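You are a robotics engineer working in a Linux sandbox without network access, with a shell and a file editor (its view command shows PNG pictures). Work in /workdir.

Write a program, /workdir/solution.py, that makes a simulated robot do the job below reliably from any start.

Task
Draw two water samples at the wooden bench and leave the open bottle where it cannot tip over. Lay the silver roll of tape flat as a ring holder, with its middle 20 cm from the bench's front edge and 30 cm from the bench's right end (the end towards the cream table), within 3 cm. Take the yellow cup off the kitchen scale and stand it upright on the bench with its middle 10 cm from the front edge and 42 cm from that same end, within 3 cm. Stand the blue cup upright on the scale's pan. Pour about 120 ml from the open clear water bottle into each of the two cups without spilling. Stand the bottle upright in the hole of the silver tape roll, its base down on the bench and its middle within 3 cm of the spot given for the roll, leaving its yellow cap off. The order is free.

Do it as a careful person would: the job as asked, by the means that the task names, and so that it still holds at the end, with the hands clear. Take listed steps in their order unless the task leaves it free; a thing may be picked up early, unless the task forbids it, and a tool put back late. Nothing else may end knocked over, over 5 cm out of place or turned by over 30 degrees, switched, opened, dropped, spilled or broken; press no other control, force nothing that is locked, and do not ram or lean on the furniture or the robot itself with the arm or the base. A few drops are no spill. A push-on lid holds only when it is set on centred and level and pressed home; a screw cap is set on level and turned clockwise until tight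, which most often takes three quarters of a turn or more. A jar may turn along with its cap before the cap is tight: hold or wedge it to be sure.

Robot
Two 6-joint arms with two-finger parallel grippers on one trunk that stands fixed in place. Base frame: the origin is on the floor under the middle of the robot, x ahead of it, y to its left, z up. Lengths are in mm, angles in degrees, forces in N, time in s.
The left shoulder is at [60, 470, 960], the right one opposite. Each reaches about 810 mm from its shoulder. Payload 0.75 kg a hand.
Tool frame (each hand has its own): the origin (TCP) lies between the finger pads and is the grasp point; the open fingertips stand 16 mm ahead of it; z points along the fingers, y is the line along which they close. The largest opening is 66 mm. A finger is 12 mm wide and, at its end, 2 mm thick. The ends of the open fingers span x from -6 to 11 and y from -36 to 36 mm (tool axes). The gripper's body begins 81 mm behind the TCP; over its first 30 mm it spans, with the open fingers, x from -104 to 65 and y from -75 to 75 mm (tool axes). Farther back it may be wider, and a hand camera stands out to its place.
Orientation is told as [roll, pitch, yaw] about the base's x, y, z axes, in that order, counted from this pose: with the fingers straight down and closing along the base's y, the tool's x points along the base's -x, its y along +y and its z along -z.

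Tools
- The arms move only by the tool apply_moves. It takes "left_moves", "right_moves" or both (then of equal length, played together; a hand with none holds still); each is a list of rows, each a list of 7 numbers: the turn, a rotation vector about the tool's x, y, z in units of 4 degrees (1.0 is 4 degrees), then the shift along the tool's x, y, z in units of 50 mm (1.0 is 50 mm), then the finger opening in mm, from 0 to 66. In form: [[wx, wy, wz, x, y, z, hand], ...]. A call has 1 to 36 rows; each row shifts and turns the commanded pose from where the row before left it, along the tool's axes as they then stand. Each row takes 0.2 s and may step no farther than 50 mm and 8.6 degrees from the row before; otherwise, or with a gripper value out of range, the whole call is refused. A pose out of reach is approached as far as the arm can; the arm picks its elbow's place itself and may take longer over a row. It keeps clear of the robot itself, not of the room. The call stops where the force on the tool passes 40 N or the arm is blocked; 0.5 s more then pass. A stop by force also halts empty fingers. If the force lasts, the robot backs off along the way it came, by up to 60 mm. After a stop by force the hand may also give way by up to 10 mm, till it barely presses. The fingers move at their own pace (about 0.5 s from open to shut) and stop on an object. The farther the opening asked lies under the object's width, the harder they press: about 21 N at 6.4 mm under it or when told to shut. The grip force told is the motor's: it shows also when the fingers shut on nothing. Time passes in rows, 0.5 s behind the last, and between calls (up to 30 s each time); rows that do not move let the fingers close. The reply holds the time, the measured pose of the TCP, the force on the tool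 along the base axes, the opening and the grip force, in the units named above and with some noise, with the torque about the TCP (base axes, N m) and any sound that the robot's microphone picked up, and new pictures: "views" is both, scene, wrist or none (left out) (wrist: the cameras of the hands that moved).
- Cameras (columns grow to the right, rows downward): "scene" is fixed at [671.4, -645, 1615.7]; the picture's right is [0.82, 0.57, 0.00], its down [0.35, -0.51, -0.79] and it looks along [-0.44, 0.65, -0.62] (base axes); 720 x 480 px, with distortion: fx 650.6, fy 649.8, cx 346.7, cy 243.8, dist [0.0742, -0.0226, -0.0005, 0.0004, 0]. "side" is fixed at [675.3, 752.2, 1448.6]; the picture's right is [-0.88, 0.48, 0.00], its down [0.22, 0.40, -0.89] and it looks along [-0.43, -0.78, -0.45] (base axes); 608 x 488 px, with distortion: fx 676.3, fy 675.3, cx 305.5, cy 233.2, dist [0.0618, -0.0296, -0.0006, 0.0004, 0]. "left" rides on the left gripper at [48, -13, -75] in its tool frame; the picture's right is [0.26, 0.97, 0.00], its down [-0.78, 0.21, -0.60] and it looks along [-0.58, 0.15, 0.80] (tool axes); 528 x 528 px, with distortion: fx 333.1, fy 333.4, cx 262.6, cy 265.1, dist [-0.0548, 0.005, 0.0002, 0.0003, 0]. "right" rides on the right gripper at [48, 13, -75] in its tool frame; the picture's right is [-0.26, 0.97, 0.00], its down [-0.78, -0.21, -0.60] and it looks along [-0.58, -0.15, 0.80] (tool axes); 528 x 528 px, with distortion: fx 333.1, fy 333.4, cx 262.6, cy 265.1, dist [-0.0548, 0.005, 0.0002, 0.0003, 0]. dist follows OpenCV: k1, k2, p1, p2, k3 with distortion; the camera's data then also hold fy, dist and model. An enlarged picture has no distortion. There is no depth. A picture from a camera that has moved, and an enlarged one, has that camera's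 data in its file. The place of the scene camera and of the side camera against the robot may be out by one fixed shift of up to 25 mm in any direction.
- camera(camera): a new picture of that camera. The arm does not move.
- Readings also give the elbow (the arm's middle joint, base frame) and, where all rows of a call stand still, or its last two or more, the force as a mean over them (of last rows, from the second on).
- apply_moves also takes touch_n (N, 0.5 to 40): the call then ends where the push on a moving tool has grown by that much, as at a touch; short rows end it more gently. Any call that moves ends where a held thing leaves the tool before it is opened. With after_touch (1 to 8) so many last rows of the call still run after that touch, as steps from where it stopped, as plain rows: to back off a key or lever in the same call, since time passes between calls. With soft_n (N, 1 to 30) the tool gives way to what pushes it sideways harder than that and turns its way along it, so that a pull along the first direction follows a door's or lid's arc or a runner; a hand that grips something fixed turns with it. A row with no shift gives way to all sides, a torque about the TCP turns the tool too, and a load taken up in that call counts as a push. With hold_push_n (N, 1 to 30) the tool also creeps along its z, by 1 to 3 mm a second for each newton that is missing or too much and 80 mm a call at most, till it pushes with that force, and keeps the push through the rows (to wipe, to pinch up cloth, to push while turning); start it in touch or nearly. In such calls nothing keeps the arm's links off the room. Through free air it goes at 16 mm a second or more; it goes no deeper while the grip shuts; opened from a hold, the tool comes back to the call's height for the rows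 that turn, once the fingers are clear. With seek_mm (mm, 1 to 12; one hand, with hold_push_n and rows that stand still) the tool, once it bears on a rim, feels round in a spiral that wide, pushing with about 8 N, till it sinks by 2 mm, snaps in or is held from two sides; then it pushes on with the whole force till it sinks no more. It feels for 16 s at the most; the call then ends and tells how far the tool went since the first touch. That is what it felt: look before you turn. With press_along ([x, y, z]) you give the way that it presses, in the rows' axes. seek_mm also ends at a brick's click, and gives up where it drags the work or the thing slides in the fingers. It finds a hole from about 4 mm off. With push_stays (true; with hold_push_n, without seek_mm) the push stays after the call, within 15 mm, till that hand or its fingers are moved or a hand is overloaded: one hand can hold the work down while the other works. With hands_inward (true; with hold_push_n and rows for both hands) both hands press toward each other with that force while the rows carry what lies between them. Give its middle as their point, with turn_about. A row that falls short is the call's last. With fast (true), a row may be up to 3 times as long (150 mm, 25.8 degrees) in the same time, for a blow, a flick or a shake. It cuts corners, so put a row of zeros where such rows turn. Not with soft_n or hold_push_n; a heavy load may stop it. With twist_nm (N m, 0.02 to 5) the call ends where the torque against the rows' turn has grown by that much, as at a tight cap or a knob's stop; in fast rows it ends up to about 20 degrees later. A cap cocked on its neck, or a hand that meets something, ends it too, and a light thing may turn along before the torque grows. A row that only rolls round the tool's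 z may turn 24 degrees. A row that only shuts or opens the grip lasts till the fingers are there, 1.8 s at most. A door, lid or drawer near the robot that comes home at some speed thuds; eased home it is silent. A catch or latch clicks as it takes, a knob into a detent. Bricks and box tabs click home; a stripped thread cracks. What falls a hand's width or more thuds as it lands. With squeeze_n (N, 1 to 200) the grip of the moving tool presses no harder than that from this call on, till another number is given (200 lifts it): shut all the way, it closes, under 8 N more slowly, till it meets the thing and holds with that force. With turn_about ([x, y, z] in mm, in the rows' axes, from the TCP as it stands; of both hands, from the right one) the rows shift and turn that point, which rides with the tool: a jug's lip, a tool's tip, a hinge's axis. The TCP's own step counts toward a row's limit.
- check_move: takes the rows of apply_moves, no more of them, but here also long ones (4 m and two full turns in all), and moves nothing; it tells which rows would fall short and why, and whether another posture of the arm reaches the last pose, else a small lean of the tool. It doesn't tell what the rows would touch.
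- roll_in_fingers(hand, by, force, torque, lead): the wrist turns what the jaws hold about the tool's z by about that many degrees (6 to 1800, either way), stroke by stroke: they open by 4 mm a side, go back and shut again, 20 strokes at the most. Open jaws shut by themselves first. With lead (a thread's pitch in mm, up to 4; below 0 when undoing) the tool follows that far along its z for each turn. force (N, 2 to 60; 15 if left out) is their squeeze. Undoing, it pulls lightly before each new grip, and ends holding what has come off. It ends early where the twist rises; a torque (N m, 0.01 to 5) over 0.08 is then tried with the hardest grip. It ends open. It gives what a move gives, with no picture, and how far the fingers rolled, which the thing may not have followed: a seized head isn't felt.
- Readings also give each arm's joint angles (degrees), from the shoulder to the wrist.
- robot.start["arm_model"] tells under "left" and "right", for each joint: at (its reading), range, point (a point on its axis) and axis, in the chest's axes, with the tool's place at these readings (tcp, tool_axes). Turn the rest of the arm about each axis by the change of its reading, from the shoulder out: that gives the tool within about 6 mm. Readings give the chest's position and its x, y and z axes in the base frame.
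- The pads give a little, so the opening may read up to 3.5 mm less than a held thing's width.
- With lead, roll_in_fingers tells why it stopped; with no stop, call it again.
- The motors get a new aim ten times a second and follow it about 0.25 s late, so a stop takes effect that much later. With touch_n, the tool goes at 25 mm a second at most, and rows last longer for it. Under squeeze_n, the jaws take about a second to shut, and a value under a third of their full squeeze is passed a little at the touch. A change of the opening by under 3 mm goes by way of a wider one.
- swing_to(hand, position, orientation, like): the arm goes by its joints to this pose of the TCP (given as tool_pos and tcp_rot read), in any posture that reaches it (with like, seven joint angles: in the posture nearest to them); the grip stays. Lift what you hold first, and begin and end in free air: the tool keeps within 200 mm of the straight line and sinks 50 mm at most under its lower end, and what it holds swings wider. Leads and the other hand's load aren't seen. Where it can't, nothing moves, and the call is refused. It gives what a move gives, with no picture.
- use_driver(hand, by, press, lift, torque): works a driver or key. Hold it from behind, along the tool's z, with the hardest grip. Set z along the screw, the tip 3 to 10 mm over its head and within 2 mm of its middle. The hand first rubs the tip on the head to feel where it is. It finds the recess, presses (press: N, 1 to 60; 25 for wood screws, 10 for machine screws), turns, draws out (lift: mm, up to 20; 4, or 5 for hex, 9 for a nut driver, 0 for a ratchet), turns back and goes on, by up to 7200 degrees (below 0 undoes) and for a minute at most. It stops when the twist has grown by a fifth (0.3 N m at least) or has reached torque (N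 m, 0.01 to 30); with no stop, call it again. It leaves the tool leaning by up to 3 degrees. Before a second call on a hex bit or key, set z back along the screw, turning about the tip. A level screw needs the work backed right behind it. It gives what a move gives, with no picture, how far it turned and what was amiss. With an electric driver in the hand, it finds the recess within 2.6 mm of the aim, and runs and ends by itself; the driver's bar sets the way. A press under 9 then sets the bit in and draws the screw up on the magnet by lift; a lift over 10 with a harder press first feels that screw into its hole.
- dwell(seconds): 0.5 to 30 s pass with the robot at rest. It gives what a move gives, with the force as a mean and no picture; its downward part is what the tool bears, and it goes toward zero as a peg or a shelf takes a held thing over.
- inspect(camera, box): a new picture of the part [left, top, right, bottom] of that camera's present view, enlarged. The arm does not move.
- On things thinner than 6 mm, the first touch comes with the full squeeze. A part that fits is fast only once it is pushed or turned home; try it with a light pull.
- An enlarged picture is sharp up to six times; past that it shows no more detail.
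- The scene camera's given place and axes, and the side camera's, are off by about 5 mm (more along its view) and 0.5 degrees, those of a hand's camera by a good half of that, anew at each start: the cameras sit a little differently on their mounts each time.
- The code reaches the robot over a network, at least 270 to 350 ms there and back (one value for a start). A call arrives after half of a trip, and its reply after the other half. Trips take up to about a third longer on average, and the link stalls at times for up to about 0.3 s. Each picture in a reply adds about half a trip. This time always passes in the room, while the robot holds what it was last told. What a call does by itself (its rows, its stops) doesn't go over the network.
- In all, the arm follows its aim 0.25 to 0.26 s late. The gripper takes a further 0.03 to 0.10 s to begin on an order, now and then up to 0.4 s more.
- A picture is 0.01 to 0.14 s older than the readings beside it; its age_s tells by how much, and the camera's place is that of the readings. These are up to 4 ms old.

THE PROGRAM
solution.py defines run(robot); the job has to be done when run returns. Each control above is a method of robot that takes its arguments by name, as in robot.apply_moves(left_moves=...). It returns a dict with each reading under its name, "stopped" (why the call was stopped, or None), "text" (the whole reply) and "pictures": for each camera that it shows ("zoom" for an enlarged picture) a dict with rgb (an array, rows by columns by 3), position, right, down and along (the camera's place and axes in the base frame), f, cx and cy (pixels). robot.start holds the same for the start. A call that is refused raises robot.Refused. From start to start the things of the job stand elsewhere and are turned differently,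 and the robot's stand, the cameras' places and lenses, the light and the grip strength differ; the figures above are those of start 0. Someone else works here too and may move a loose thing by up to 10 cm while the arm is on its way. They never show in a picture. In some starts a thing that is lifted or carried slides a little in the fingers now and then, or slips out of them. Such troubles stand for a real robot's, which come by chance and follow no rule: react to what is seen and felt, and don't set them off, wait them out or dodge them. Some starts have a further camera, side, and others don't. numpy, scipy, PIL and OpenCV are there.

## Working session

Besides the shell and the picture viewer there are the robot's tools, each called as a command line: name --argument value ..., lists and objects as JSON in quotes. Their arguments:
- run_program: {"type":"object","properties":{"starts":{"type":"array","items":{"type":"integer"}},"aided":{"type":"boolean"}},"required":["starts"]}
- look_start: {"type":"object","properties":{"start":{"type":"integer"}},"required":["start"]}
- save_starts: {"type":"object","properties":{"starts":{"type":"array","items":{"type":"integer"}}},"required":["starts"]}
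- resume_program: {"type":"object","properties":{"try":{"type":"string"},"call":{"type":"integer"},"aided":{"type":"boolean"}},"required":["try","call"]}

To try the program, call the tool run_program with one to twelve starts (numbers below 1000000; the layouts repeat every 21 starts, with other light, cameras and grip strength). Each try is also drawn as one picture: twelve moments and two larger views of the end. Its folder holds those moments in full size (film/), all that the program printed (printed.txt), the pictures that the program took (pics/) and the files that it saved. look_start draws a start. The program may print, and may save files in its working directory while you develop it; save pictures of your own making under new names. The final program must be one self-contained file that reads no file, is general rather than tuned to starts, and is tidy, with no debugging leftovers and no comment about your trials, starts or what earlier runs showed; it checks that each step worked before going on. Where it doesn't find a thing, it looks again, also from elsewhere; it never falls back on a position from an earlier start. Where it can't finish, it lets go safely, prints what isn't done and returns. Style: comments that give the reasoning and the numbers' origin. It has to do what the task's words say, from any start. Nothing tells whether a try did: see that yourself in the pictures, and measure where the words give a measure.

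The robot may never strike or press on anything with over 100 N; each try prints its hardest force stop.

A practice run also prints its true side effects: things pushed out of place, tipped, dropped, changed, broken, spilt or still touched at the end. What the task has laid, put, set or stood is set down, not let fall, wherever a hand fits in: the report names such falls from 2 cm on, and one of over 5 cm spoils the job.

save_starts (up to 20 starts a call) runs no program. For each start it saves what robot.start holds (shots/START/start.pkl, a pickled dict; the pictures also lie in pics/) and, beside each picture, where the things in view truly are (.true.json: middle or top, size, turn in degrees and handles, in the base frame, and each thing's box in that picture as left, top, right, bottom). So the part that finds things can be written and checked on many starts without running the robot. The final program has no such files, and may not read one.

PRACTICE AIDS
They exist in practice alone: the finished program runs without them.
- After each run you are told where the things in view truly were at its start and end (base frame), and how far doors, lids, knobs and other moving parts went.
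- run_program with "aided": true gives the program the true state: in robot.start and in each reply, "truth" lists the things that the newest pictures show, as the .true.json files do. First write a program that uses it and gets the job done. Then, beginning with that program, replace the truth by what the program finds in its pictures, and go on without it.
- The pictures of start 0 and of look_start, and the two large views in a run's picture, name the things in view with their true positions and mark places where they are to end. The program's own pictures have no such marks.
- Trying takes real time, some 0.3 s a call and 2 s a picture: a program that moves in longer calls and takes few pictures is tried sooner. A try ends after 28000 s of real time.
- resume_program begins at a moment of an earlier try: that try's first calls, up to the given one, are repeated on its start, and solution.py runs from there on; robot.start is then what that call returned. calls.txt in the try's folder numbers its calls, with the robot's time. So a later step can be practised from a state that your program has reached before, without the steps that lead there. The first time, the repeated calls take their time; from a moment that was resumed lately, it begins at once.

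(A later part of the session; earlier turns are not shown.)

View /workdir/dev/m.png

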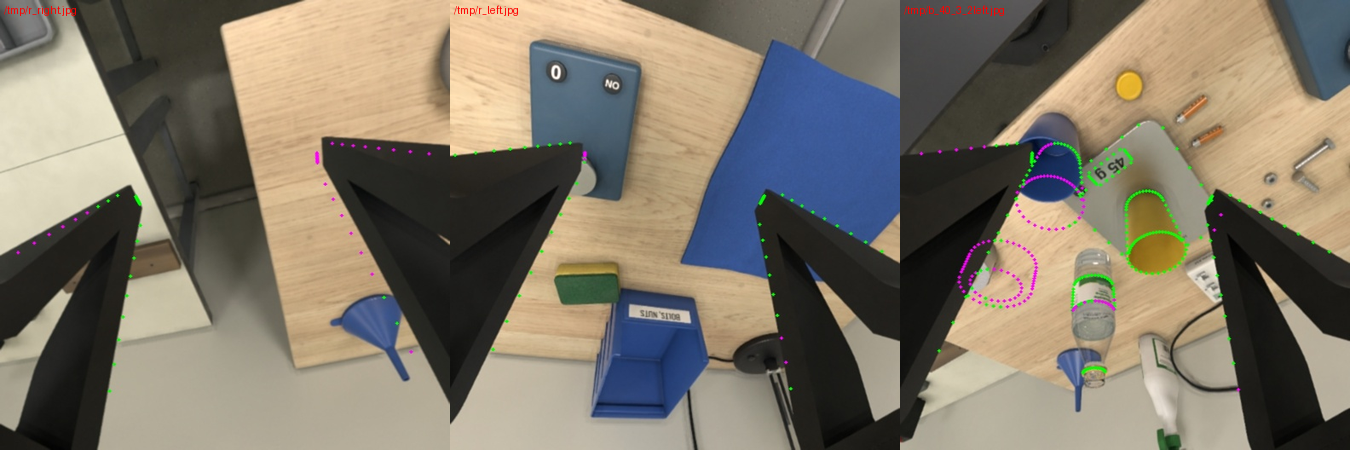

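```bash
cd /workdir/dev; ls; wc -l p*.py; cat p3_world.py
```

```text
a.txt
b.txt
batch.py
bench_survey.py
bs2.py
build.py
cal1.pkl
cal1.py
cal2.py
cal3.pkl
cal3.py
cal4.py
cam0.py
crops.pkl
dbg.py
e1.py
e10.py
e11.py
e2.py
e3.py
e4.py
e5.py
e6.py
e7.py
e8.py
e9.py
ed.py
fing.py
gb
grab
grab.py
grab_b.py
lib0.py
lreplay.py
m.png
mk.sh
mock.py
mont.py
o_00.png
o_01.png
o_02.png
o_03.png
o_04.png
o_05.png
o_06.png
o_07.png
o_08.png
o_09.png
o_10.png
o_11.png
o_12.png
o_13.png
o_14.png
o_15.png
o_16.png
o_17.png
o_18.png
o_19.png
o_20.png
o_21.png
o_22.png
o_23.png
o_24.png
o_pre2_00.png
o_pre2_01.png
o_pre2_02.png
o_pre2_03.png
o_pre2_04.png
o_pre2_05.png
o_pre2_06.png
o_pre2_07.png
o_pre2_08.png
o_pre2_09.png
o_pre2_10.png
o_pre2_11.png
o_pre2_12.png
o_pre2_13.png
o_pre2_14.png
o_pre2_15.png
o_pre2_16.png
o_pre2_17.png
o_pre2_18.png
o_pre2_19.png
o_pre2_20.png
o_pre2_21.png
o_pre2_22.png
o_pre2_23.png
o_pre2_24.png
o_pre5_00.png
o_pre5_01.png
o_pre5_02.png
o_pre5_03.png
o_pre5_04.png
o_pre5_05.png
o_pre5_06.png
o_pre5_07.png
o_pre5_08.png
o_pre5_09.png
o_pre5_10.png
o_pre5_11.png
o_pre5_12.png
o_pre5_13.png
o_pre5_14.png
o_pre5_15.png
o_pre5_16.png
o_pre5_17.png
o_pre5_18.png
o_pre5_19.png
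o_pre5_20.png
o_pre5_21.png
o_pre5_22.png
o_pre5_23.png
o_pre5_24.png
o_r2_18.png
o_r2_19.png
o_r2_20.png
o_r4_18.png
o_r4_19.png
o_r4_20.png
o_r5_18.png
o_r5_19.png
o_r5_20.png
o_scene.png
o_side.png
o_x0.png
o_x1.png
o_x2.png
o_x3.png
o_x4.png
o_x5.png
o_x6.png
o_x7.png
o_x8.png
old020
p1_geom.py
p2_vision.py
p3_world.py
p4_arm.py
p5_eyes.py
p6_job.py
p7_job.py
probe_cal.py
probe_cross.py
probe_survey.py
replay.py
rp
scene_a.png
scene_b.png
snap.py
solution_016.py
stat.py
t1.py
t2.py
t3.py
t_fit.py
t_hold.py
t_init.py
t_lag.py
t_lag2.py
t_lag3.py
t_lag4.py
t_lag5.py
t_lag6.py
t_ocr.py
t_ocr2.py
t_ocr3.py
t_ocr4.py
t_prof.py
t_seat.py
t_sw.py
t_x.py
tab.py
tail.py
v1.py
w19_2.pkl
w19_5.pkl
   221 p1_geom.py
   305 p2_vision.py
   444 p3_world.py
   279 p4_arm.py
    76 p5_eyes.py
   323 p6_job.py
   336 p7_job.py
    67 probe_cal.py
    38 probe_cross.py
    14 probe_survey.py
  2103 total
# ---------------------------------------------------------------------------------------------
# What is where: one Kalman filter over the arms' errors, the cameras' errors and the things
# ---------------------------------------------------------------------------------------------
HANDS = ("left", "right")
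JOINT_PLAY = 0.15       # degrees that constant joint offsets leave unexplained
STANDING = np.array([1, 1, 0, 0, 0, 0.0])   # a round thing on a level support has two freedoms
IN_FINGERS = np.array([3, 2, 3, 2, 2.5, 2])     # how a thing may shift as the fingers shut
SLIDING = np.array([2, 0.3, 2, 0.7, 2, 0.3])    # afterward it moves mostly in the pads' plane
ORIGIN = np.zeros(3), np.eye(3)
REACHES = (12, 8, 5, 3, 3)      # how many pixels off an outline is sought, round by round
FAR_REACHES = (30, 20) + REACHES
MATCHED = 3.0           # pixels by which an outline matched as a whole may still be off
SHARED = 0.35           # how much of a point's error all the points of its mark have in common
LIKELY = 0.2            # share of an outline that must match before a place is tried out


def camera_pose(data):
    u, _, v = np.linalg.svd(np.array([data["right"], data["down"], data["along"]], float).T)
    return np.array(data["position"], float), u @ v


def read_pose(reply, hand):
    axes = Rotation.from_euler("xyz", reply[hand + "_tcp_rot"], degrees=True).as_matrix()
    return np.array(reply[hand + "_tool_pos"], float), axes @ FINGERS_DOWN


class World:
    """The filter's state is a set of named blocks of six numbers, each a small correction."""

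    def __init__(self, start):
        self.state, self.cov, self.slot = np.zeros(0), np.zeros((0, 0)), {}
        self.linkage = {hand: Linkage(start, hand) for hand in HANDS}
        self.joints, self.read, self.opening = {}, {}, {}
        self.anchor = {}    # the pose that each block of a camera or a thing corrects
        self.holder = {}    # the hand that a thing is in; its anchor is then in that hand's axes
        self.load = {hand: 0.0 for hand in HANDS}
        self.balance = {}
        for camera, data in start["pictures"].items():
            if camera in HANDS:
                self.anchor[camera] = compose(invert(read_pose(start, camera)), camera_pose(data))
                self.reset(camera, [2.5] * 3 + [0.25] * 3)
                self.reset((camera, "offsets"), [1.5, 2, 2, 3, 2.5, 3])
                self.reset((camera, "play"), [JOINT_PLAY] * 6)
                self.reset((camera, "give"), [0, 0.3, 0.3, 0.7, 0.7, 0.7])  # degrees per N m
                self.reset((camera, "base"), [1.5] * 3 + [0.15] * 3)
            else:
                self.anchor[camera] = camera_pose(data)
                self.reset(camera, [13] * 3 + [0.4] * 3)
        self.note(start)

    def reset(self, key, spread):
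        """Start a block anew, at zero and with this uncertainty."""
        if key not in self.slot:
            self.slot[key] = np.arange(len(self.state), len(self.state) + 6)
            self.state, self.cov = np.pad(self.state, (0, 6)), np.pad(self.cov, (0, 6))
        self.state[self.slot[key]] = 0
        self.cov[self.slot[key]] = self.cov[:, self.slot[key]] = 0
        self.loosen(key, spread)

    def loosen(self, key, spread):
        self.cov[self.slot[key], self.slot[key]] += np.square(spread)

    def block(self, key):
        return self.state[self.slot[key]]

    def note(self, reply):
        """Take over a reply's readings. The joints' play is forgotten as the arm moves on."""
        for hand in HANDS:
            joints = np.array(reply[hand + "_joint angles"])[Linkage.JOINTS]
            kept = math.exp(-norm(joints - self.joints.get(hand, joints)) / 40)
            play = self.slot[hand, "play"]
            self.state[play] *= kept
            self.cov[play] *= kept
            self.cov[:, play] *= kept
            self.loosen((hand, "play"), JOINT_PLAY * math.sqrt(1 - kept * kept))
            self.joints[hand], self.read[hand] = joints, read_pose(reply, hand)
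            self.opening[hand] = reply[hand + "_opening"]

    # ----- poses -----------------------------------------------------------------------------

    def joint_errors(self, hand, joints):
        """True minus read angles: offsets, play, and the give under the held weight."""
        errors = self.block((hand, "offsets")) + self.block((hand, "play"))
        if self.load[hand]:
            torque = self.linkage[hand].torque(joints, self.load[hand], own_weight=False)
            errors += self.block((hand, "give")) * torque
        return errors

    def base_error(self, hand):
        shoulder = self.linkage[hand].shoulder, np.eye(3)
        return compose(nudge(shoulder, self.block((hand, "base"))), invert(shoulder))

    def tool(self, hand):
        """Where the tool truly is."""
        forward, joints = self.linkage[hand].forward, self.joints[hand]
        true = forward(joints + self.joint_errors(hand, joints))[0]
        finer = compose(invert(forward(joints)[0]), self.read[hand])  # angles read only to 0.1
        return compose(self.base_error(hand), compose(true, finer))

    def joints_for(self, hand, pose, near):
        """The joint readings at which the tool truly has this pose; None if out of reach."""
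        joints = self.linkage[hand].inverse(compose(invert(self.base_error(hand)), pose), near)
        return None if joints is None else joints - self.joint_errors(hand, joints)

    def balls(self, hand, pose=None, opening=None):
        """Middles and radii of balls that cover an arm, now or at another pose of its tool."""
        pose = pose or self.tool(hand)
        finger = FINGER_BALLS + [0, (self.opening[hand] if opening is None else opening) / 2, 0, 0]
        local = np.vstack([finger, finger * [1, -1, 1, 1], BODY_BALLS,
                           np.r_[self.anchor[hand][0] - 5 * UP, HAND_CAMERA_R]])
        linkage = self.linkage[hand]
        joints = linkage.inverse(pose, 0)
        shoulder, _, elbow, wrist = linkage.forward(
            self.joints[hand] if joints is None else joints)[1][:4]
        links = np.vstack([np.linspace(elbow, shoulder, 4, False), np.linspace(wrist, elbow, 6)])
        return (np.vstack([pose[0] + local[:, :3] @ pose[1].T, links]),
                np.r_[local[:, 3], np.full(len(links), LINK_R)])

    def knows(self, name):
        return name in self.anchor

    def carrier(self, name):
        return name if name in HANDS else self.holder.get(name)

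    def local(self, name):
        if name in self.holder:     # it pivots about the pads
            return compose(nudge(ORIGIN, self.block(name)), self.anchor[name])
        return nudge(self.anchor[name], self.block(name))

    def pose(self, name):
        """The pose of a camera or a thing; a thing's origin is the middle of its foot."""
        hand = self.carrier(name)
        return compose(self.tool(hand), self.local(name)) if hand else self.local(name)

    def put(self, name, pose, spread):
        self.holder.pop(name, None)
        self.anchor[name] = pose
        self.reset(name, spread)

    def stand(self, name, place, spread):
        """Note a round thing as standing upright at a place, on the bench or on the scale."""
        self.put(name, (self.on_support(place), np.eye(3)), STANDING * spread)

    def take(self, name, hand):
        self.put(name, compose(invert(self.tool(hand)), self.pose(name)), IN_FINGERS)
        self.holder[name] = hand

    def on_support(self, places):
        """These places with the height of what lies under them."""
        places = np.array(places, float)
        height = np.full(places.shape[:-1], BENCH_Z)
        if self.knows("scale"):
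            middle, axes = self.pose("scale")
            local = (places[..., :2] - middle[:2]) @ axes[:2, :2]
            height += SCALE_H * (abs(local) < SCALE_HALF).all(-1)
        return np.concatenate([places[..., :2], height[..., None]], -1)

    def spot(self, name, local):
        """A place given in the bench's or the scale's own axes."""
        return self.on_support(compose(self.pose(name), (np.r_[local, 0], np.eye(3)))[0])

    def sensitivity(self, pose_of, name):
        """How a pose shifts and turns with each number of the state (6 rows)."""
        hand = self.carrier(name)
        keys = [name] + [(hand, part) for part in ("offsets", "play", "give", "base") if hand]
        before, rows = pose_of(name), np.zeros((6, len(self.state)))
        for i in np.concatenate([self.slot[key] for key in keys]):
            if self.cov[i, i] > 0:
                self.state[i] += 0.01
                after = pose_of(name)
                self.state[i] -= 0.01
                skew = after[1] @ before[1].T
                spin = np.degrees([skew[2, 1], skew[0, 2], skew[1, 0]])
                rows[:, i] = np.r_[after[0] - before[0], spin] / 0.01
        return rows

    # ----- pictures --------------------------------------------------------------------------

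    def picture(self, camera, data):
        """A balanced picture; a camera's balance comes from its first good view of the wood."""
        if camera in HANDS:
            self.read[camera] = compose(camera_pose(data), invert(self.anchor[camera]))
        if camera not in self.balance:
            raw = Picture(camera, data, np.ones(3))
            x, y = np.meshgrid(np.arange(250, 800, 8), np.arange(-500, 500, 8))
            pixels = raw.project(self.pose(camera), np.stack([x, y, 0 * x + BENCH_Z], -1))
            rgb = raw.sample(pixels)[raw.contains(pixels)]
            rgb = rgb[(rgb[:, 0] > 80) & (abs(rgb[:, 0] / (rgb[:, 2] + 1) - 1.52) < 0.35)]
            if len(rgb) < 300:
                return raw
            self.balance[camera] = WOOD / np.median(rgb, 0)
        return Picture(camera, data, self.balance[camera])

    @staticmethod
    def outline(name, pose, eye):
        if name == "scale":
            return scale_outline(pose)
        return bench_outline(pose, eye) if name == "bench" else round_outline(name, pose, eye)

    def unhidden(self, name, eye, points, poses):
        """Which points of a thing have no other thing in front of them."""
        free = np.ones(points.shape[:-1], bool)
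        for other, pose in poses.items():
            if other != name and other in SOLIDS:
                free &= ~behind(eye, points, pose, SOLIDS[other])
        return free

    def poses(self):
        return {name: self.pose(name) for name in LOOSE + ("scale", "bench") if self.knows(name)}

    def slopes(self, picture, name, points, normals, sensitivity):
        """How far points of a thing move along these normals: per mm, and with the state."""
        pose_of, name = (self.tool, picture.camera) if name == "fingers" else (self.pose, name)
        eye = self.pose(picture.camera)
        moved = picture.project(eye, points + 0.1 * np.eye(3)[:, None])
        pull = ((moved - picture.project(eye, points)) * normals).sum(-1).T / 0.1
        own, camera = (np.c_[pull, np.radians(np.cross(points - of(key)[0], pull))]
                       @ sensitivity(of, key)
                       for of, key in ((pose_of, name), (self.pose, picture.camera)))
        return norm(pull), own - camera

    def match(self, picture, name, cov, sensitivity):
        """Slide a thing's whole outline over a picture, as far as it may be off.

        Returns how many points fit at best, that shift in pixels, and the shift's sensitivity.
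        """
        eye, poses = self.pose(picture.camera), self.poses()
        middle = poses[name][0] + SOLIDS[name][-1][2] / 2 * poses[name][1][:, 2]
        if (middle - eye[0]) @ eye[1][:, 2] < 150:  # from close by, its shape changes as well
            return (0,)
        rows = self.slopes(picture, name, np.array([middle] * 2), np.eye(2), sensitivity)[1]
        doubt = rows @ cov @ rows.T + MATCHED ** 2 * np.eye(2)
        spans = np.minimum(3.5 * np.sqrt(np.diag(doubt)), 100)
        if spans.max() < 1.5 * REACHES[0]:
            return (0,)
        shifts = np.array(list(itertools.product(*(np.arange(-s, s, 3) for s in spans))))
        score = -(shifts @ np.linalg.inv(doubt) * shifts).sum(1) / 2
        for mark in self.outline(name, poses[name], eye[0]):
            if mark.colour:
                pixels, normals = mark.seen_from(picture, eye)
                shown = mark.valid & self.unhidden(name, eye[0], mark.points, poses)
                score += picture.agreement(mark, pixels + shifts[:, None], normals, 4) @ shown
        return score.max(), shifts[score.argmax()], rows

    def rough_in(self, pictures, names, sensitivity):
        """Bring outlines that are far off within reach of tracing, the clearest match first."""
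        pairs, cov = list(itertools.product(pictures, set(names) & set(LOOSE))), self.cov
        while pairs:
            score, *found, pair = best_of([(*self.match(*pair, cov, sensitivity), pair)
                                           for pair in pairs])
            if score < 8:       # so few points fit by chance
                return
            shift, rows = found
            gain = cov @ rows.T @ np.linalg.inv(rows @ cov @ rows.T + MATCHED ** 2 * np.eye(2))
            self.state, cov = self.state + gain @ shift, cov - gain @ rows @ cov
            pairs.remove(pair)

    def measure(self, picture, names, reach, sensitivity):
        """Trace the outlines in a picture: per name the offsets, their sensitivity and noise."""
        eye, poses = self.pose(picture.camera), self.poses()
        arms = [self.balls(hand) for hand in HANDS if hand != picture.camera]
        for name in names:
            if name == "fingers":
                if picture.camera not in HANDS or picture.camera in self.holder.values():
                    continue
                marks = finger_outline(self.tool(picture.camera), self.opening[picture.camera])
            else:
                marks = self.outline(name, poses[name], eye[0])
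            for mark in marks:
                pixels, normals = mark.seen_from(picture, eye)
                shown = picture.contains(pixels) & mark.valid
                if name != "fingers" and shown.any():
                    shown &= self.unhidden(name, eye[0], mark.points, poses)
                    for middles, radii in arms:
                        shown &= ~behind_balls(eye[0], mark.points, middles, radii)
                if not shown.any():
                    continue
                points, pixels, normals = mark.points[shown], pixels[shown], normals[shown]
                # Near things are traced in steps of more than a pixel, to reach as far in mm.
                grain = np.clip(0.8 * picture.focal[0] / norm(points - eye[0]).mean(), 1, 5)
                offsets, found = picture.trace(mark, pixels, grain * normals, reach)
                covered = likeness("black", picture.sample((pixels - 2 * normals)[None]))[0] > 0.5
                pull, slope = self.slopes(picture, name, points, normals, sensitivity)
                # Neighbouring points err alike, so each counts for less than its own scatter.
                noise = 1.5 * np.hypot(0.4, mark.slack * pull) / grain
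                # Blur and glare also widen or shift a mark as a whole.
                shared = SHARED * noise[:, None] * np.c_[np.ones(len(normals)), normals]
                yield (name, offsets[found], slope[found] / grain, noise[found], shared[found],
                       (found | ~covered).sum())

    def solve(self, pictures, names, reaches):
        """The best state for these pictures, its covariance, and per name (fitting, expected).

        The filter itself is left as it was.
        """
        prior = self.state.copy()
        cov, sensitivity = self.cov, functools.cache(self.sensitivity)
        self.rough_in(pictures, names, sensitivity)
        tally = {name: np.zeros(2) for name in names}
        for reach in reaches:
            parts = [part for picture in pictures
                     for part in self.measure(picture, names, reach, sensitivity)]
            if not parts:
                break
            offsets, slope, noise = (np.concatenate([p[i] for p in parts]) for i in (1, 2, 3))
            wanted, left = offsets + slope @ (self.state - prior), offsets
            slope = np.c_[slope, block_diag(*(part[4] for part in parts))]
            before = block_diag(self.cov, np.eye(3 * len(parts)))
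            for _ in range(3):      # reweighting: points far from the rest are other edges
                weight = 1 / (noise ** 2 * (1 + (left / np.maximum(noise, reach / 4)) ** 2))
                info = slope.T @ (slope * weight[:, None])
                cov = before @ np.linalg.inv(np.eye(len(before)) + info @ before)
                step = cov @ slope.T @ (weight * wanted)
                left = wanted - slope @ step
            self.state, cov = prior + step[:len(prior)], cov[:len(prior), :len(prior)]
            tally = {name: np.zeros(2) for name in names}
            for name, offsets, _, noise, _, expected in parts:
                tally[name] += (abs(offsets) < 2 * noise).sum(), expected
        best, self.state = self.state, prior
        return best, (cov + cov.T) / 2, tally

    def fit(self, pictures, names=None, reaches=REACHES):
        """Update the filter from pictures. Returns the names seen and those missed in place."""
        names = list(names or self.poses())
        seen, missed = [], []
        while names:
            state, cov, tally = self.solve(pictures, names, reaches)
            share = {name: fitting / expected for name, (fitting, expected) in tally.items()
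                     if expected >= 12}
            worst = min(share, key=share.get, default=None)
            if worst is None or share[worst] > 0.5:
                self.state, self.cov = state, cov
                seen = [name for name in share if tally[name][0] >= 16]
                break
            names.remove(worst)     # it is not where it was, and must not drag the rest along
            missed.append(worst)
        return seen, missed

    def realign(self, hand, pictures, names, witnesses):
        """Correct an arm's calibration that has settled on wrong edges; False if all fits badly.

        The sign of it is that these things fit badly now, and that enough of them fit well once
        the arm is given room. A standing thing alone may just as well have been moved.
        """
        fitting, expected = sum(self.solve(pictures, names, REACHES)[2].values(), np.zeros(2))
        if expected < 25 or fitting > 0.65 * expected:
            return True
        before = self.cov.copy()
        self.loosen((hand, "offsets"), [1.5] * 6)
        for name in set(names) - set(self.holder):
            self.loosen(name, 4 * STANDING)
        state, cov, tally = self.solve(pictures, names, REACHES)
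        good = [count for count, of in tally.values() if count >= max(16, 0.6 * of)]
        if len(good) >= witnesses and sum(good) > fitting + 0.2 * expected:
            self.state, self.cov = state, cov
            return True
        self.cov = before
        return fitting > 0.35 * expected

    def let_slide(self, name, picture):
        """Fit a held thing anew in its own hand's picture, which the arm's errors don't affect.

        It may have slid along its axis, deeper between the pads, or pivoted about them. The fit
        starts from each of these; the further one is from the old seat, the better it must fit.
        """
        start, down = self.anchor[name], -self.local(name)[1][:, 2]
        moves = [np.r_[slide * down, 0, 0, 0] for slide in (0, -7, 7, 14, 21)]
        moves += [by * np.eye(6)[freedom] for freedom in (2, 4) for by in (-7, 7)]

        def fitting(move):
            self.anchor[name] = compose(nudge(ORIGIN, move), start)
            return (self.solve([picture], [name], (12, 6, 3, 3))[2][name][0]
                    - 2 * move.any() - norm(move) / 7)

        self.loosen(name, SLIDING)
        self.anchor[name] = compose(nudge(ORIGIN, max(moves, key=fitting)), start)
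        return name in self.fit([picture], [name])[0]

    def rate(self, name, pictures, places, axes, step):
        """For places a step apart, the share of a thing's outline that the pictures show."""
        poses, scores = self.poses(), []
        for picture in pictures:
            eye = self.pose(picture.camera)
            total, count = np.zeros(len(places)), 1e-9
            for mark in self.outline(name, (places, axes), eye[0]):
                if mark.colour:
                    distance = norm(mark.points - eye[0]).mean()
                    reach = np.clip(0.7 * step * picture.focal[0] / distance, 2.5, 12)
                    fit = picture.agreement(mark, *mark.seen_from(picture, eye), reach)
                    shown = mark.valid & self.unhidden(name, eye[0], mark.points, poses)
                    total, count = total + (fit * shown).sum(-1), count + mark.valid.sum(-1)
            scores.append(total / count)
        return (np.max(scores, 0) + np.mean(scores, 0)) / 2

    def search(self, name, pictures, middle, span, step, yaws=(0,), height=None):
        """The rating and the pose of the best place within span of a middle."""
        def best_near(middle, span, step, yaw, count):
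            x, y = (m + np.arange(-s, s + 0.1, step) for m, s in zip(middle, span * np.ones(2)))
            places = self.on_support(list(itertools.product(x, y)))
            if height is not None:
                places[:, 2] = height
            scores = self.rate(name, pictures, places, about_z(yaw), step)
            for _ in range(count):
                best = scores.argmax()
                yield scores[best], places[best], yaw
                scores[norm(places - places[best]) < 3 * step] = -1

        # The grid is coarse enough to underrate the true place, so the best few are refined.
        peaks = [peak for yaw in yaws for peak in best_near(middle, span, step, yaw, 5)]
        peaks = sorted(peaks, key=lambda peak: -peak[0])[:5]
        score, place, yaw = best_of([next(best_near(place, step, step / 2, yaw, 1))
                                     for _, place, yaw in peaks])
        return score, (place, about_z(yaw))

    def find(self, name, pictures, span=None):
        """Seek a thing within span of its last place, or wherever the arms could work on it."""
        if name == "bench":
            score, pose = self.search(name, pictures, (270, -500), 160, 8, range(-12, 13, 4))
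            spread = [20, 20, 0, 0, 0, 3]
        elif name == "scale":       # the task says that the yellow cup starts on it
            middle = self.pose("scale" if span else "yellow")[0]
            score, pose = self.search(name, pictures, middle, span or 80, 6, range(-90, 91, 6),
                                      BENCH_Z)
            spread = [20, 20, 0, 0, 0, 4]
        elif span:
            score, pose = self.search(name, pictures, self.pose(name)[0], span, 5)
            spread = STANDING * 10
        else:
            height = BENCH_Z + SCALE_H if name == "yellow" and not self.knows("scale") else None
            score, pose = self.search(name, pictures, (450, -50), (260, 400), 6, height=height)
            spread = STANDING * 40
        if score > LIKELY:
            self.put(name, pose, spread)
        return score > LIKELY

    def locate(self, name, pictures, span=None):
        """Find a thing and fit its outline; if either fails, all is left as it was."""
        before = copy.deepcopy((self.state, self.cov, self.slot, self.anchor, self.holder))
        if self.find(name, pictures, span) and name in self.fit(pictures, [name])[0]:
            return True
        self.state, self.cov, self.slot, self.anchor, self.holder = before
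        return False
```

```bash
cd /workdir/dev; cat p5_eyes.py p6_job.py
```

```text
# ---------------------------------------------------------------------------------------------
# Looking
# ---------------------------------------------------------------------------------------------
STRAY = 130.0           # others move things by up to 100 mm
SIGHT = about_y(-19)[:, 2]  # in the tool's axes, the line of sight that the fingers hide least


class Eyes:
    """Takes pictures and keeps the World up to date with them."""

    def __init__(self, robot, world):
        self.robot, self.world = robot, world
        self.first = {camera: world.picture(camera, data)
                      for camera, data in robot.start["pictures"].items()}
        self.fixed = [camera for camera in self.first if camera not in HANDS]

    def snap(self, camera):
        return self.world.picture(camera, self.robot.camera(camera=camera)["pictures"][camera])

    def zoom(self, camera, point, radius):
        """An enlarged picture of what lies within radius of a point; None if it is out of view."""
        eye, whole = self.world.pose(camera), self.first[camera]
        middle = whole.project(eye, point)
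        half = radius * whole.focal[0] / norm(point - eye[0])
        box = np.clip([middle - half, middle + half], 0, whole.size).astype(int)
        if (box[1] - box[0] < 0.7 * half).any() or (point - eye[0]) @ eye[1][:, 2] < 0:
            return None
        reply = self.robot.inspect(camera=camera, box=box.ravel().tolist())
        return self.world.picture(camera, reply["pictures"]["zoom"])

    def take(self, cameras, point=None, radius=190):
        """Pictures from these cameras and, if a point is given, of it from the fixed ones."""
        zooms = [self.zoom(camera, point, radius) for camera in self.fixed if point is not None]
        return [self.snap(camera) for camera in cameras] + list(filter(None, zooms))

    def study(self, pictures, afresh=None):
        """Fit all things, and seek those that have gone. Returns the names of the things seen.

        The thing named afresh is sought without trusting that it has stayed in its place.
        """
        world = self.world
        standing = [name for name in world.poses() if name not in world.holder]
        for picture in pictures:
            if picture.camera in HANDS:
                world.realign(picture.camera, [picture], standing, witnesses=2)
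        seen, missed = world.fit(pictures, [name for name in world.poses() if name != afresh])
        for name in missed + [afresh]:
            if name in LOOSE + ("scale",) and name not in world.holder:
                if world.locate(name, pictures, STRAY):
                    seen.append(name)
        return seen

    def viewpoint(self, hand, point, distance, yaw, down):
        """The tool's pose from which its camera has a point in plain view at this distance."""
        axes = aim(yaw, down)
        return point - axes @ (distance * SIGHT + self.world.local(hand)[0]), axes

    def viewpoints(self, arm, points, distance, others=None):
        """Poses for watching these points, the best first: roomy, steep and with nothing between."""
        world, middle, rated = self.world, np.mean(points, 0), []
        poses = world.poses()
        arms = [world.balls(arm.other, beside) for beside in others or [None]]
        for farther, off, down in itertools.product((0, 50, 110), (0, -20, 20, -40, 40),
                                                    (85, 70, 55, 40)):
            pose = self.viewpoint(arm.hand, middle, distance + farther, arm.bearing(middle) + off,
                                  down)
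            eye = compose(pose, world.local(arm.hand))[0]
            shown = world.unhidden(None, eye, points, poses)
            for middles, radii in arms:
                shown &= ~behind_balls(eye, points, middles, radii)
            room = arm.room([pose], others=others)
            if room > 10:
                rated.append((room + 60 * shown.mean() + (down - abs(off) - farther) / 10, pose))
        return [pose for _, pose in sorted(rated, key=lambda option: -option[0])]


# ---------------------------------------------------------------------------------------------
# Handling the things
# ---------------------------------------------------------------------------------------------
HAND_FOR = {"tape": "right", "bottle": "right", "yellow": "left", "blue": "left"}
TITLE = {"tape": "roll", "bottle": "bottle", "yellow": "yellow cup", "blue": "blue cup",
         "scale": "scale", "bench": "bench's corner"}
GRAMS = {"tape": 250.0, "yellow": 45.0, "blue": 45.0, "bottle": 430.0}  # as they make an arm sag
LIFT = 16.0             # things are carried this low, so that one that slips has not far to fall
OVER_ROLL = TAPE_H + 12
THINNEST = {"tape": 9.0, "yellow": 1.0, "blue": 1.0, "bottle": 52.0}    # they read 18, 3 and 59
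HOVER = 42.0            # this far above a pinch the fingertips are clear of the wall

# The roll and the cups are wider than the fingers open, so they are pinched by their wall:
# the wall's radius and height there, its lean, and the opening to go in with.
PINCH = {"tape": ((TAPE_R + TAPE_HOLE_R) / 2, TAPE_H - 14, 0.0, 48.0),
         "yellow": (CUP_RIM_R - 1.5, CUP_H - 7, CUP_TAPER, 36.0),
         "blue": (CUP_RIM_R - 1.5, CUP_H - 7, CUP_TAPER, 36.0)}

# The bottle is held from the side near its weight's middle, high enough for the hand's camera,
# which hangs 65 mm under the fingers, to pass over the roll.
BOTTLE_GRIP_H = 102.0


def pinch_pose(name, place, side, yaw, down):
    """The tool astride a thing's wall, on the left (side 1) or the right (side -1) of it."""
    radius, height, taper, _ = PINCH[name]
    # Slanting fingers trail behind their tips; this centres them on the curved wall.
    ahead = 9 * math.cos(math.radians(down)) * level(yaw)
    return (place + side * radius * level(yaw + 90) + ahead + height * UP,
            turn(-side * taper * level(yaw)) @ aim(yaw, down))


def pinch_way(pinch):
    """The tool's poses toward a pinch: with the thing in view, over its wall, astride it."""
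    over = shifted(pinch, HOVER * UP)
    return shifted(over, -50 * pinch[1][:, 2]), over, pinch


def widest(name):
    return max(radius for radius, _, _ in SOLIDS[name])


class Handler:
    """Grasps, carries and sets down the four loose things, looking before and after."""

    def __init__(self, robot):
        self.world = World(robot.start)
        self.eyes = Eyes(robot, self.world)
        self.arms = {hand: Arm(robot, self.world, hand) for hand in HANDS}
        self.arm_for = {name: self.arms[hand] for name, hand in HAND_FOR.items()}
        self.poured = {"yellow": 0, "blue": 0}
        self.engaged = {}   # the thing that a hand's fingers are around, shut on it or not

    def place_of(self, name):
        return self.world.pose(name)[0]

    def grams(self, name):
        water = -sum(self.poured.values()) if name == "bottle" else self.poured.get(name, 0)
        return GRAMS[name] + water

    def bottle_in_roll(self):
        offset = self.place_of("bottle") - self.place_of("tape")
        return norm(offset[:2]) < TAPE_HOLE_R and offset[2] < TAPE_H

    def is_empty(self, name):
        """Whether the fingers have shut too far to have this thing between them."""
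        return self.world.opening[HAND_FOR[name]] < THINNEST[name]

    # ----- looking ---------------------------------------------------------------------------

    def sight(self, arm, name):
        """Find a standing thing afresh: from here, from further off, or anywhere on the bench."""
        eyes, place = self.eyes, self.place_of(name)

        def look():
            return name in eyes.study(eyes.take([arm.hand], place + 60 * UP, 220), afresh=name)

        if look():
            return
        for pose in eyes.viewpoints(arm, place + [[0, 0, 230.0]], 200)[::4][:3]:
            arm.travel(pose)
            if look():
                return
        if not self.world.locate(name, eyes.take([arm.hand, *eyes.fixed])):
            raise Trouble(f"the {TITLE[name]} is not to be seen standing anywhere")

    def check_place(self, name, expected, hand):
        """A Mishap for this hand if a thing has been found away from where it was expected."""
        if norm(self.place_of(name) - expected) > 15:
            raise Mishap(hand, f"the {TITLE[name]} is not where it was")

    def approach(self, name, way):
        """Bring a hand up to a thing in stages, looking whether somebody has moved it.

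        way() gives the poses toward the thing, for its place as it is known by then. The last
        two are returned: the one that the hand has reached, and the grasp.
        """
        arm = self.arm_for[name]
        for stage in range(len(way()) - 1):
            expected = self.place_of(name)
            arm.travel(way()[stage])
            self.sight(arm, name)
            self.check_place(name, expected, arm.hand)
        if norm(arm.pose()[0] - way()[-2][0]) > 30:     # it had to look from elsewhere
            arm.travel(way()[-2])
        self.engaged[arm.hand] = name
        return way()[-2:]

    def check_hold(self, name, hands=None):
        """Measure anew how a thing sits in the fingers; a Mishap if it has left them.

        Returns whether it is sure: seen by its own hand, and where the other cameras see it.
        """
        world, hand = self.world, HAND_FOR[name]
        pictures = self.eyes.take(hands or [hand],
                                  self.place_of(name) + SOLIDS[name][-1][2] / 2 * UP)
        own, *others = sorted(pictures, key=lambda picture: picture.camera != hand)
        seated = world.let_slide(name, own)
        seen = name in self.eyes.study(pictures) or seated
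        if not seen:
            world.loosen(name, 3 * IN_FINGERS)
            seen = (name in world.fit(pictures, [name], FAR_REACHES)[0]
                    or world.locate(name, pictures, STRAY))
        foot = self.place_of(name)
        if foot[2] - world.on_support(foot)[2] < 4 or (not seen and self.is_empty(name)):
            world.stand(name, foot, 5)
            raise Mishap(hand, f"the {TITLE[name]} has slipped")
        return world.realign(hand, others, [name], witnesses=1) if seated else seen

    # ----- grasping --------------------------------------------------------------------------

    def plan_pinch(self, name, goal):
        """The steepest pinch that has room both here and at the goal: side, down and yaw."""
        arm = self.arm_for[name]

        def best_yaw(place, side, down):
            options = []
            for off in range(-90, 91, 15):
                pose = pinch_pose(name, place, side, arm.bearing(place) + off, down)
                room = arm.room(pinch_way(pose), touching=[name])
                options.append((min(room, 15) - abs(off) / 30, arm.bearing(place) + off))
            return best_of(options)

        plans = []
        for down, side in itertools.product((88, 75, 66, 58, 50, 42), (1, -1)):
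            if plans and best_of(plans)[0] > 15 + down / 5:
                break
            (here, yaw), (there, _) = (best_yaw(place, side, down)
                                       for place in (self.place_of(name), goal))
            plans.append((min(here, there) + down / 5, min(here, there), side, down, yaw))
        _, room, *plan = best_of(plans)
        if room < 0:
            raise Trouble(f"there is no room to move the {TITLE[name]}")
        return plan

    def straddle(self, name, goal):
        """Bring the open fingers down on either side of a thing's wall."""
        arm = self.arm_for[name]
        side, down, yaw = self.plan_pinch(name, goal)
        over, grasp = self.approach(
            name, lambda: pinch_way(pinch_pose(name, self.place_of(name), side, yaw, down)))
        arm.grip(PINCH[name][3])
        arm.settle(over, 2.5, 2)
        arm.move(grasp, speed=40)
        arm.settle(grasp, (2.5, 1.2, 2.5), 3)

    def bottle_way(self, yaw, down):
        """The tool's poses toward the bottle: two to look from, tips just short of it, holding."""
        grasp = self.place_of("bottle") + BOTTLE_GRIP_H * UP, aim(yaw, down)
        return [shifted(grasp, up * UP - back * level(yaw))
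                for back, up in ((110, 25), (72, 12), (38, 0), (0, 0))]

    def reach_round_bottle(self):
        """The fingers open only 2 mm wider than the bottle, so they are centred from close by."""
        arm, options = self.arm_for["bottle"], []
        for off, down in itertools.product(range(-40, 41, 8), (4, 12, 20)):
            yaw = arm.bearing(self.place_of("bottle")) + off
            room = arm.room(self.bottle_way(yaw, down), touching=["bottle"])
            options.append((min(room, 12) - abs(off) / 8 - down / 8, room, yaw, down))
        _, room, yaw, down = best_of(options)
        if room < 0:
            raise Trouble("there is no room to grasp the bottle")
        near, grasp = self.approach("bottle", lambda: self.bottle_way(yaw, down))
        arm.settle(near, (3, 0.5, 3), 6)
        halfway = between(near, grasp, 0.35)
        arm.move(halfway, speed=25)
        arm.settle(halfway, (3, 0.5, 4), 4)
        arm.move(grasp, speed=20)
        arm.settle(grasp, (3, 1.5, 2), 2)

    def grasp(self, name, goal=None):
        """See to it that a thing is in its hand."""
        hand = HAND_FOR[name]
        if self.engaged.get(hand) != name:
            self.release(hand)
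            if name == "bottle":
                self.reach_round_bottle()
            else:
                self.straddle(name, goal)
            self.arms[hand].grip(0)
            if self.is_empty(name):
                raise Mishap(hand, f"the fingers have missed the {TITLE[name]}")
        if name not in self.world.holder:
            self.world.take(name, hand)

    def release(self, hand):
        """Open the fingers and draw them off: upward from a wall, backward from the bottle."""
        arm, name = self.arms[hand], self.engaged.get(hand)
        if not name:
            return
        self.rest(name)
        arm.grip(PINCH[name][3] if name in PINCH else OPEN)
        here = arm.pose()
        if name in PINCH:
            arm.move(*pinch_way(here)[1::-1], speed=50)
        else:
            back = -level(heading(here[1][:, 2]))
            arm.move(shifted(here, 40 * back), speed=25, rest=0)
            arm.move(shifted(here, 100 * back + 25 * UP), speed=60)
        del self.engaged[hand]
        arm.grip(OPEN)
        self.sight(arm, name)

    # ----- carrying --------------------------------------------------------------------------

    def tool_for(self, name, place, yaw=None):
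        """The tool's pose that has the held thing upright at a place.

        yaw is the heading of the hand; without it the hand turns as little as may be.
        """
        local, tool = self.world.local(name), self.arm_for[name].pose()[1]
        axes = tool @ local[1]
        righting = turn(unit(np.cross(axes[:, 2], UP)) * lean(axes))
        if yaw is not None:
            righting = about_z(yaw + 90 - heading((righting @ tool)[:, 1])) @ righting
        return compose((place, righting @ axes), invert(local))

    def best_yaw(self, name, place):
        """The heading that leaves the hand the most room to set a thing down and draw off."""
        arm, options = self.arm_for[name], []
        touching = ["tape"] if norm(place - self.place_of("tape")) < TAPE_HOLE_R else []
        for off in range(-88, 89, 8):
            low = self.tool_for(name, place + 15 * UP, arm.bearing(place) + off)
            room = arm.room([shifted(low, HOVER * UP), low], touching=touching)
            options.append((min(room, 15) + arm.ease(low) / 2 - abs(off) / 12, off))
        return arm.bearing(place) + best_of(options)[1]

    def route(self, arm, end):
        """The lowest and straightest way with room for the held thing from here to a pose."""
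        here, near = arm.pose(), self.world.joints[arm.hand][3]
        across = unit(np.cross(UP, end[0] - here[0]))
        options = []
        for higher, aside in itertools.product((0, 20, 50, 110), (0, 40, -40, 80, -80, 130, -130)):
            height = max(here[0][2], end[0][2]) + higher
            a, b = (shifted(pose, (height - pose[0][2]) * UP) for pose in (here, end))
            way = [a, shifted(between(a, b, 0.5), aside * across), b]
            room = arm.room(way, near, planning=False)
            options.append((min(room, 10) - higher / 25 - abs(aside) / 60, room, way + [end]))
            if options[0][0] >= 10:
                break
        _, room, way = best_of(options)
        if room < 2:
            raise Trouble("there is no free way for what the hand holds")
        return way

    def lift(self, name):
        """Raise a held thing off its support, and see that it has come along."""
        arm, foot = self.arm_for[name], self.place_of(name)
        height = OVER_ROLL if name == "bottle" and self.bottle_in_roll() else LIFT
        rise = self.world.on_support(foot)[2] + height - foot[2]
        if rise > 4:
            self.world.load[arm.hand] = self.grams(name)
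            raised = shifted(arm.pose(), rise * UP)
            arm.move(raised, speed=25)
            arm.settle(raised, 3, 2)
            self.check_hold(name)

    def carry(self, name, end, hands=None):
        """Take a held thing to a pose of the tool. end() gives it, anew after each look."""
        arm = self.arm_for[name]
        self.lift(name)
        arm.move(*self.route(arm, end()), speed=50)
        self.check_hold(name, hands)
        arm.settle(end(), 2.5, 3)

    def rest(self, name):
        """Note that a thing stands on its support again, which now bears its weight."""
        if name in self.world.holder:
            self.world.stand(name, self.place_of(name), 3)
        self.world.load[HAND_FOR[name]] = 0.0
        self.arm_for[name].extra[:] = 0     # what the arm fell short by was the support's doing

    def lower(self, name, place):
        """Set a held thing down. Pressing on where it stops early would twist it in the fingers."""
        arm = self.arm_for[name]
        arm.move(self.tool_for(name, place + 3 * UP), speed=25)
        if self.place_of(name)[2] > place[2] + 11:
            raise Mishap(arm.hand, f"the {TITLE[name]} has come down on something")
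        down = self.tool_for(name, place - 2 * UP)      # 2 mm for the error in its height
        arm.move(down, speed=12)
        if arm.pose()[0][2] > down[0][2] + 1:
            arm.move(shifted(arm.pose(), (down[0] - arm.pose()[0]) * UP), speed=12)
        self.rest(name)

    def put(self, name, spot):
        """Move a thing to a spot and let go of it. Each look makes the spot's place more exact."""
        def place():
            return self.world.spot(*spot)

        self.grasp(name, place())
        yaw = self.best_yaw(name, place())
        self.carry(name, lambda: self.tool_for(name, place() + LIFT * UP, yaw))
        self.lower(name, place())
        self.release(HAND_FOR[name])

    def recover(self, hand):
        """After a mishap: keep a thing that is still well held, upright; else draw the hand off."""
        arm, name = self.arms[hand], self.engaged.get(hand)
        if name in self.world.holder and self.world.load[hand]:
            arm.move((arm.pose()[0] + LIFT * UP, self.tool_for(name, np.zeros(3))[1]), speed=40)
            self.check_hold(name)
        else:
            self.release(hand)
```

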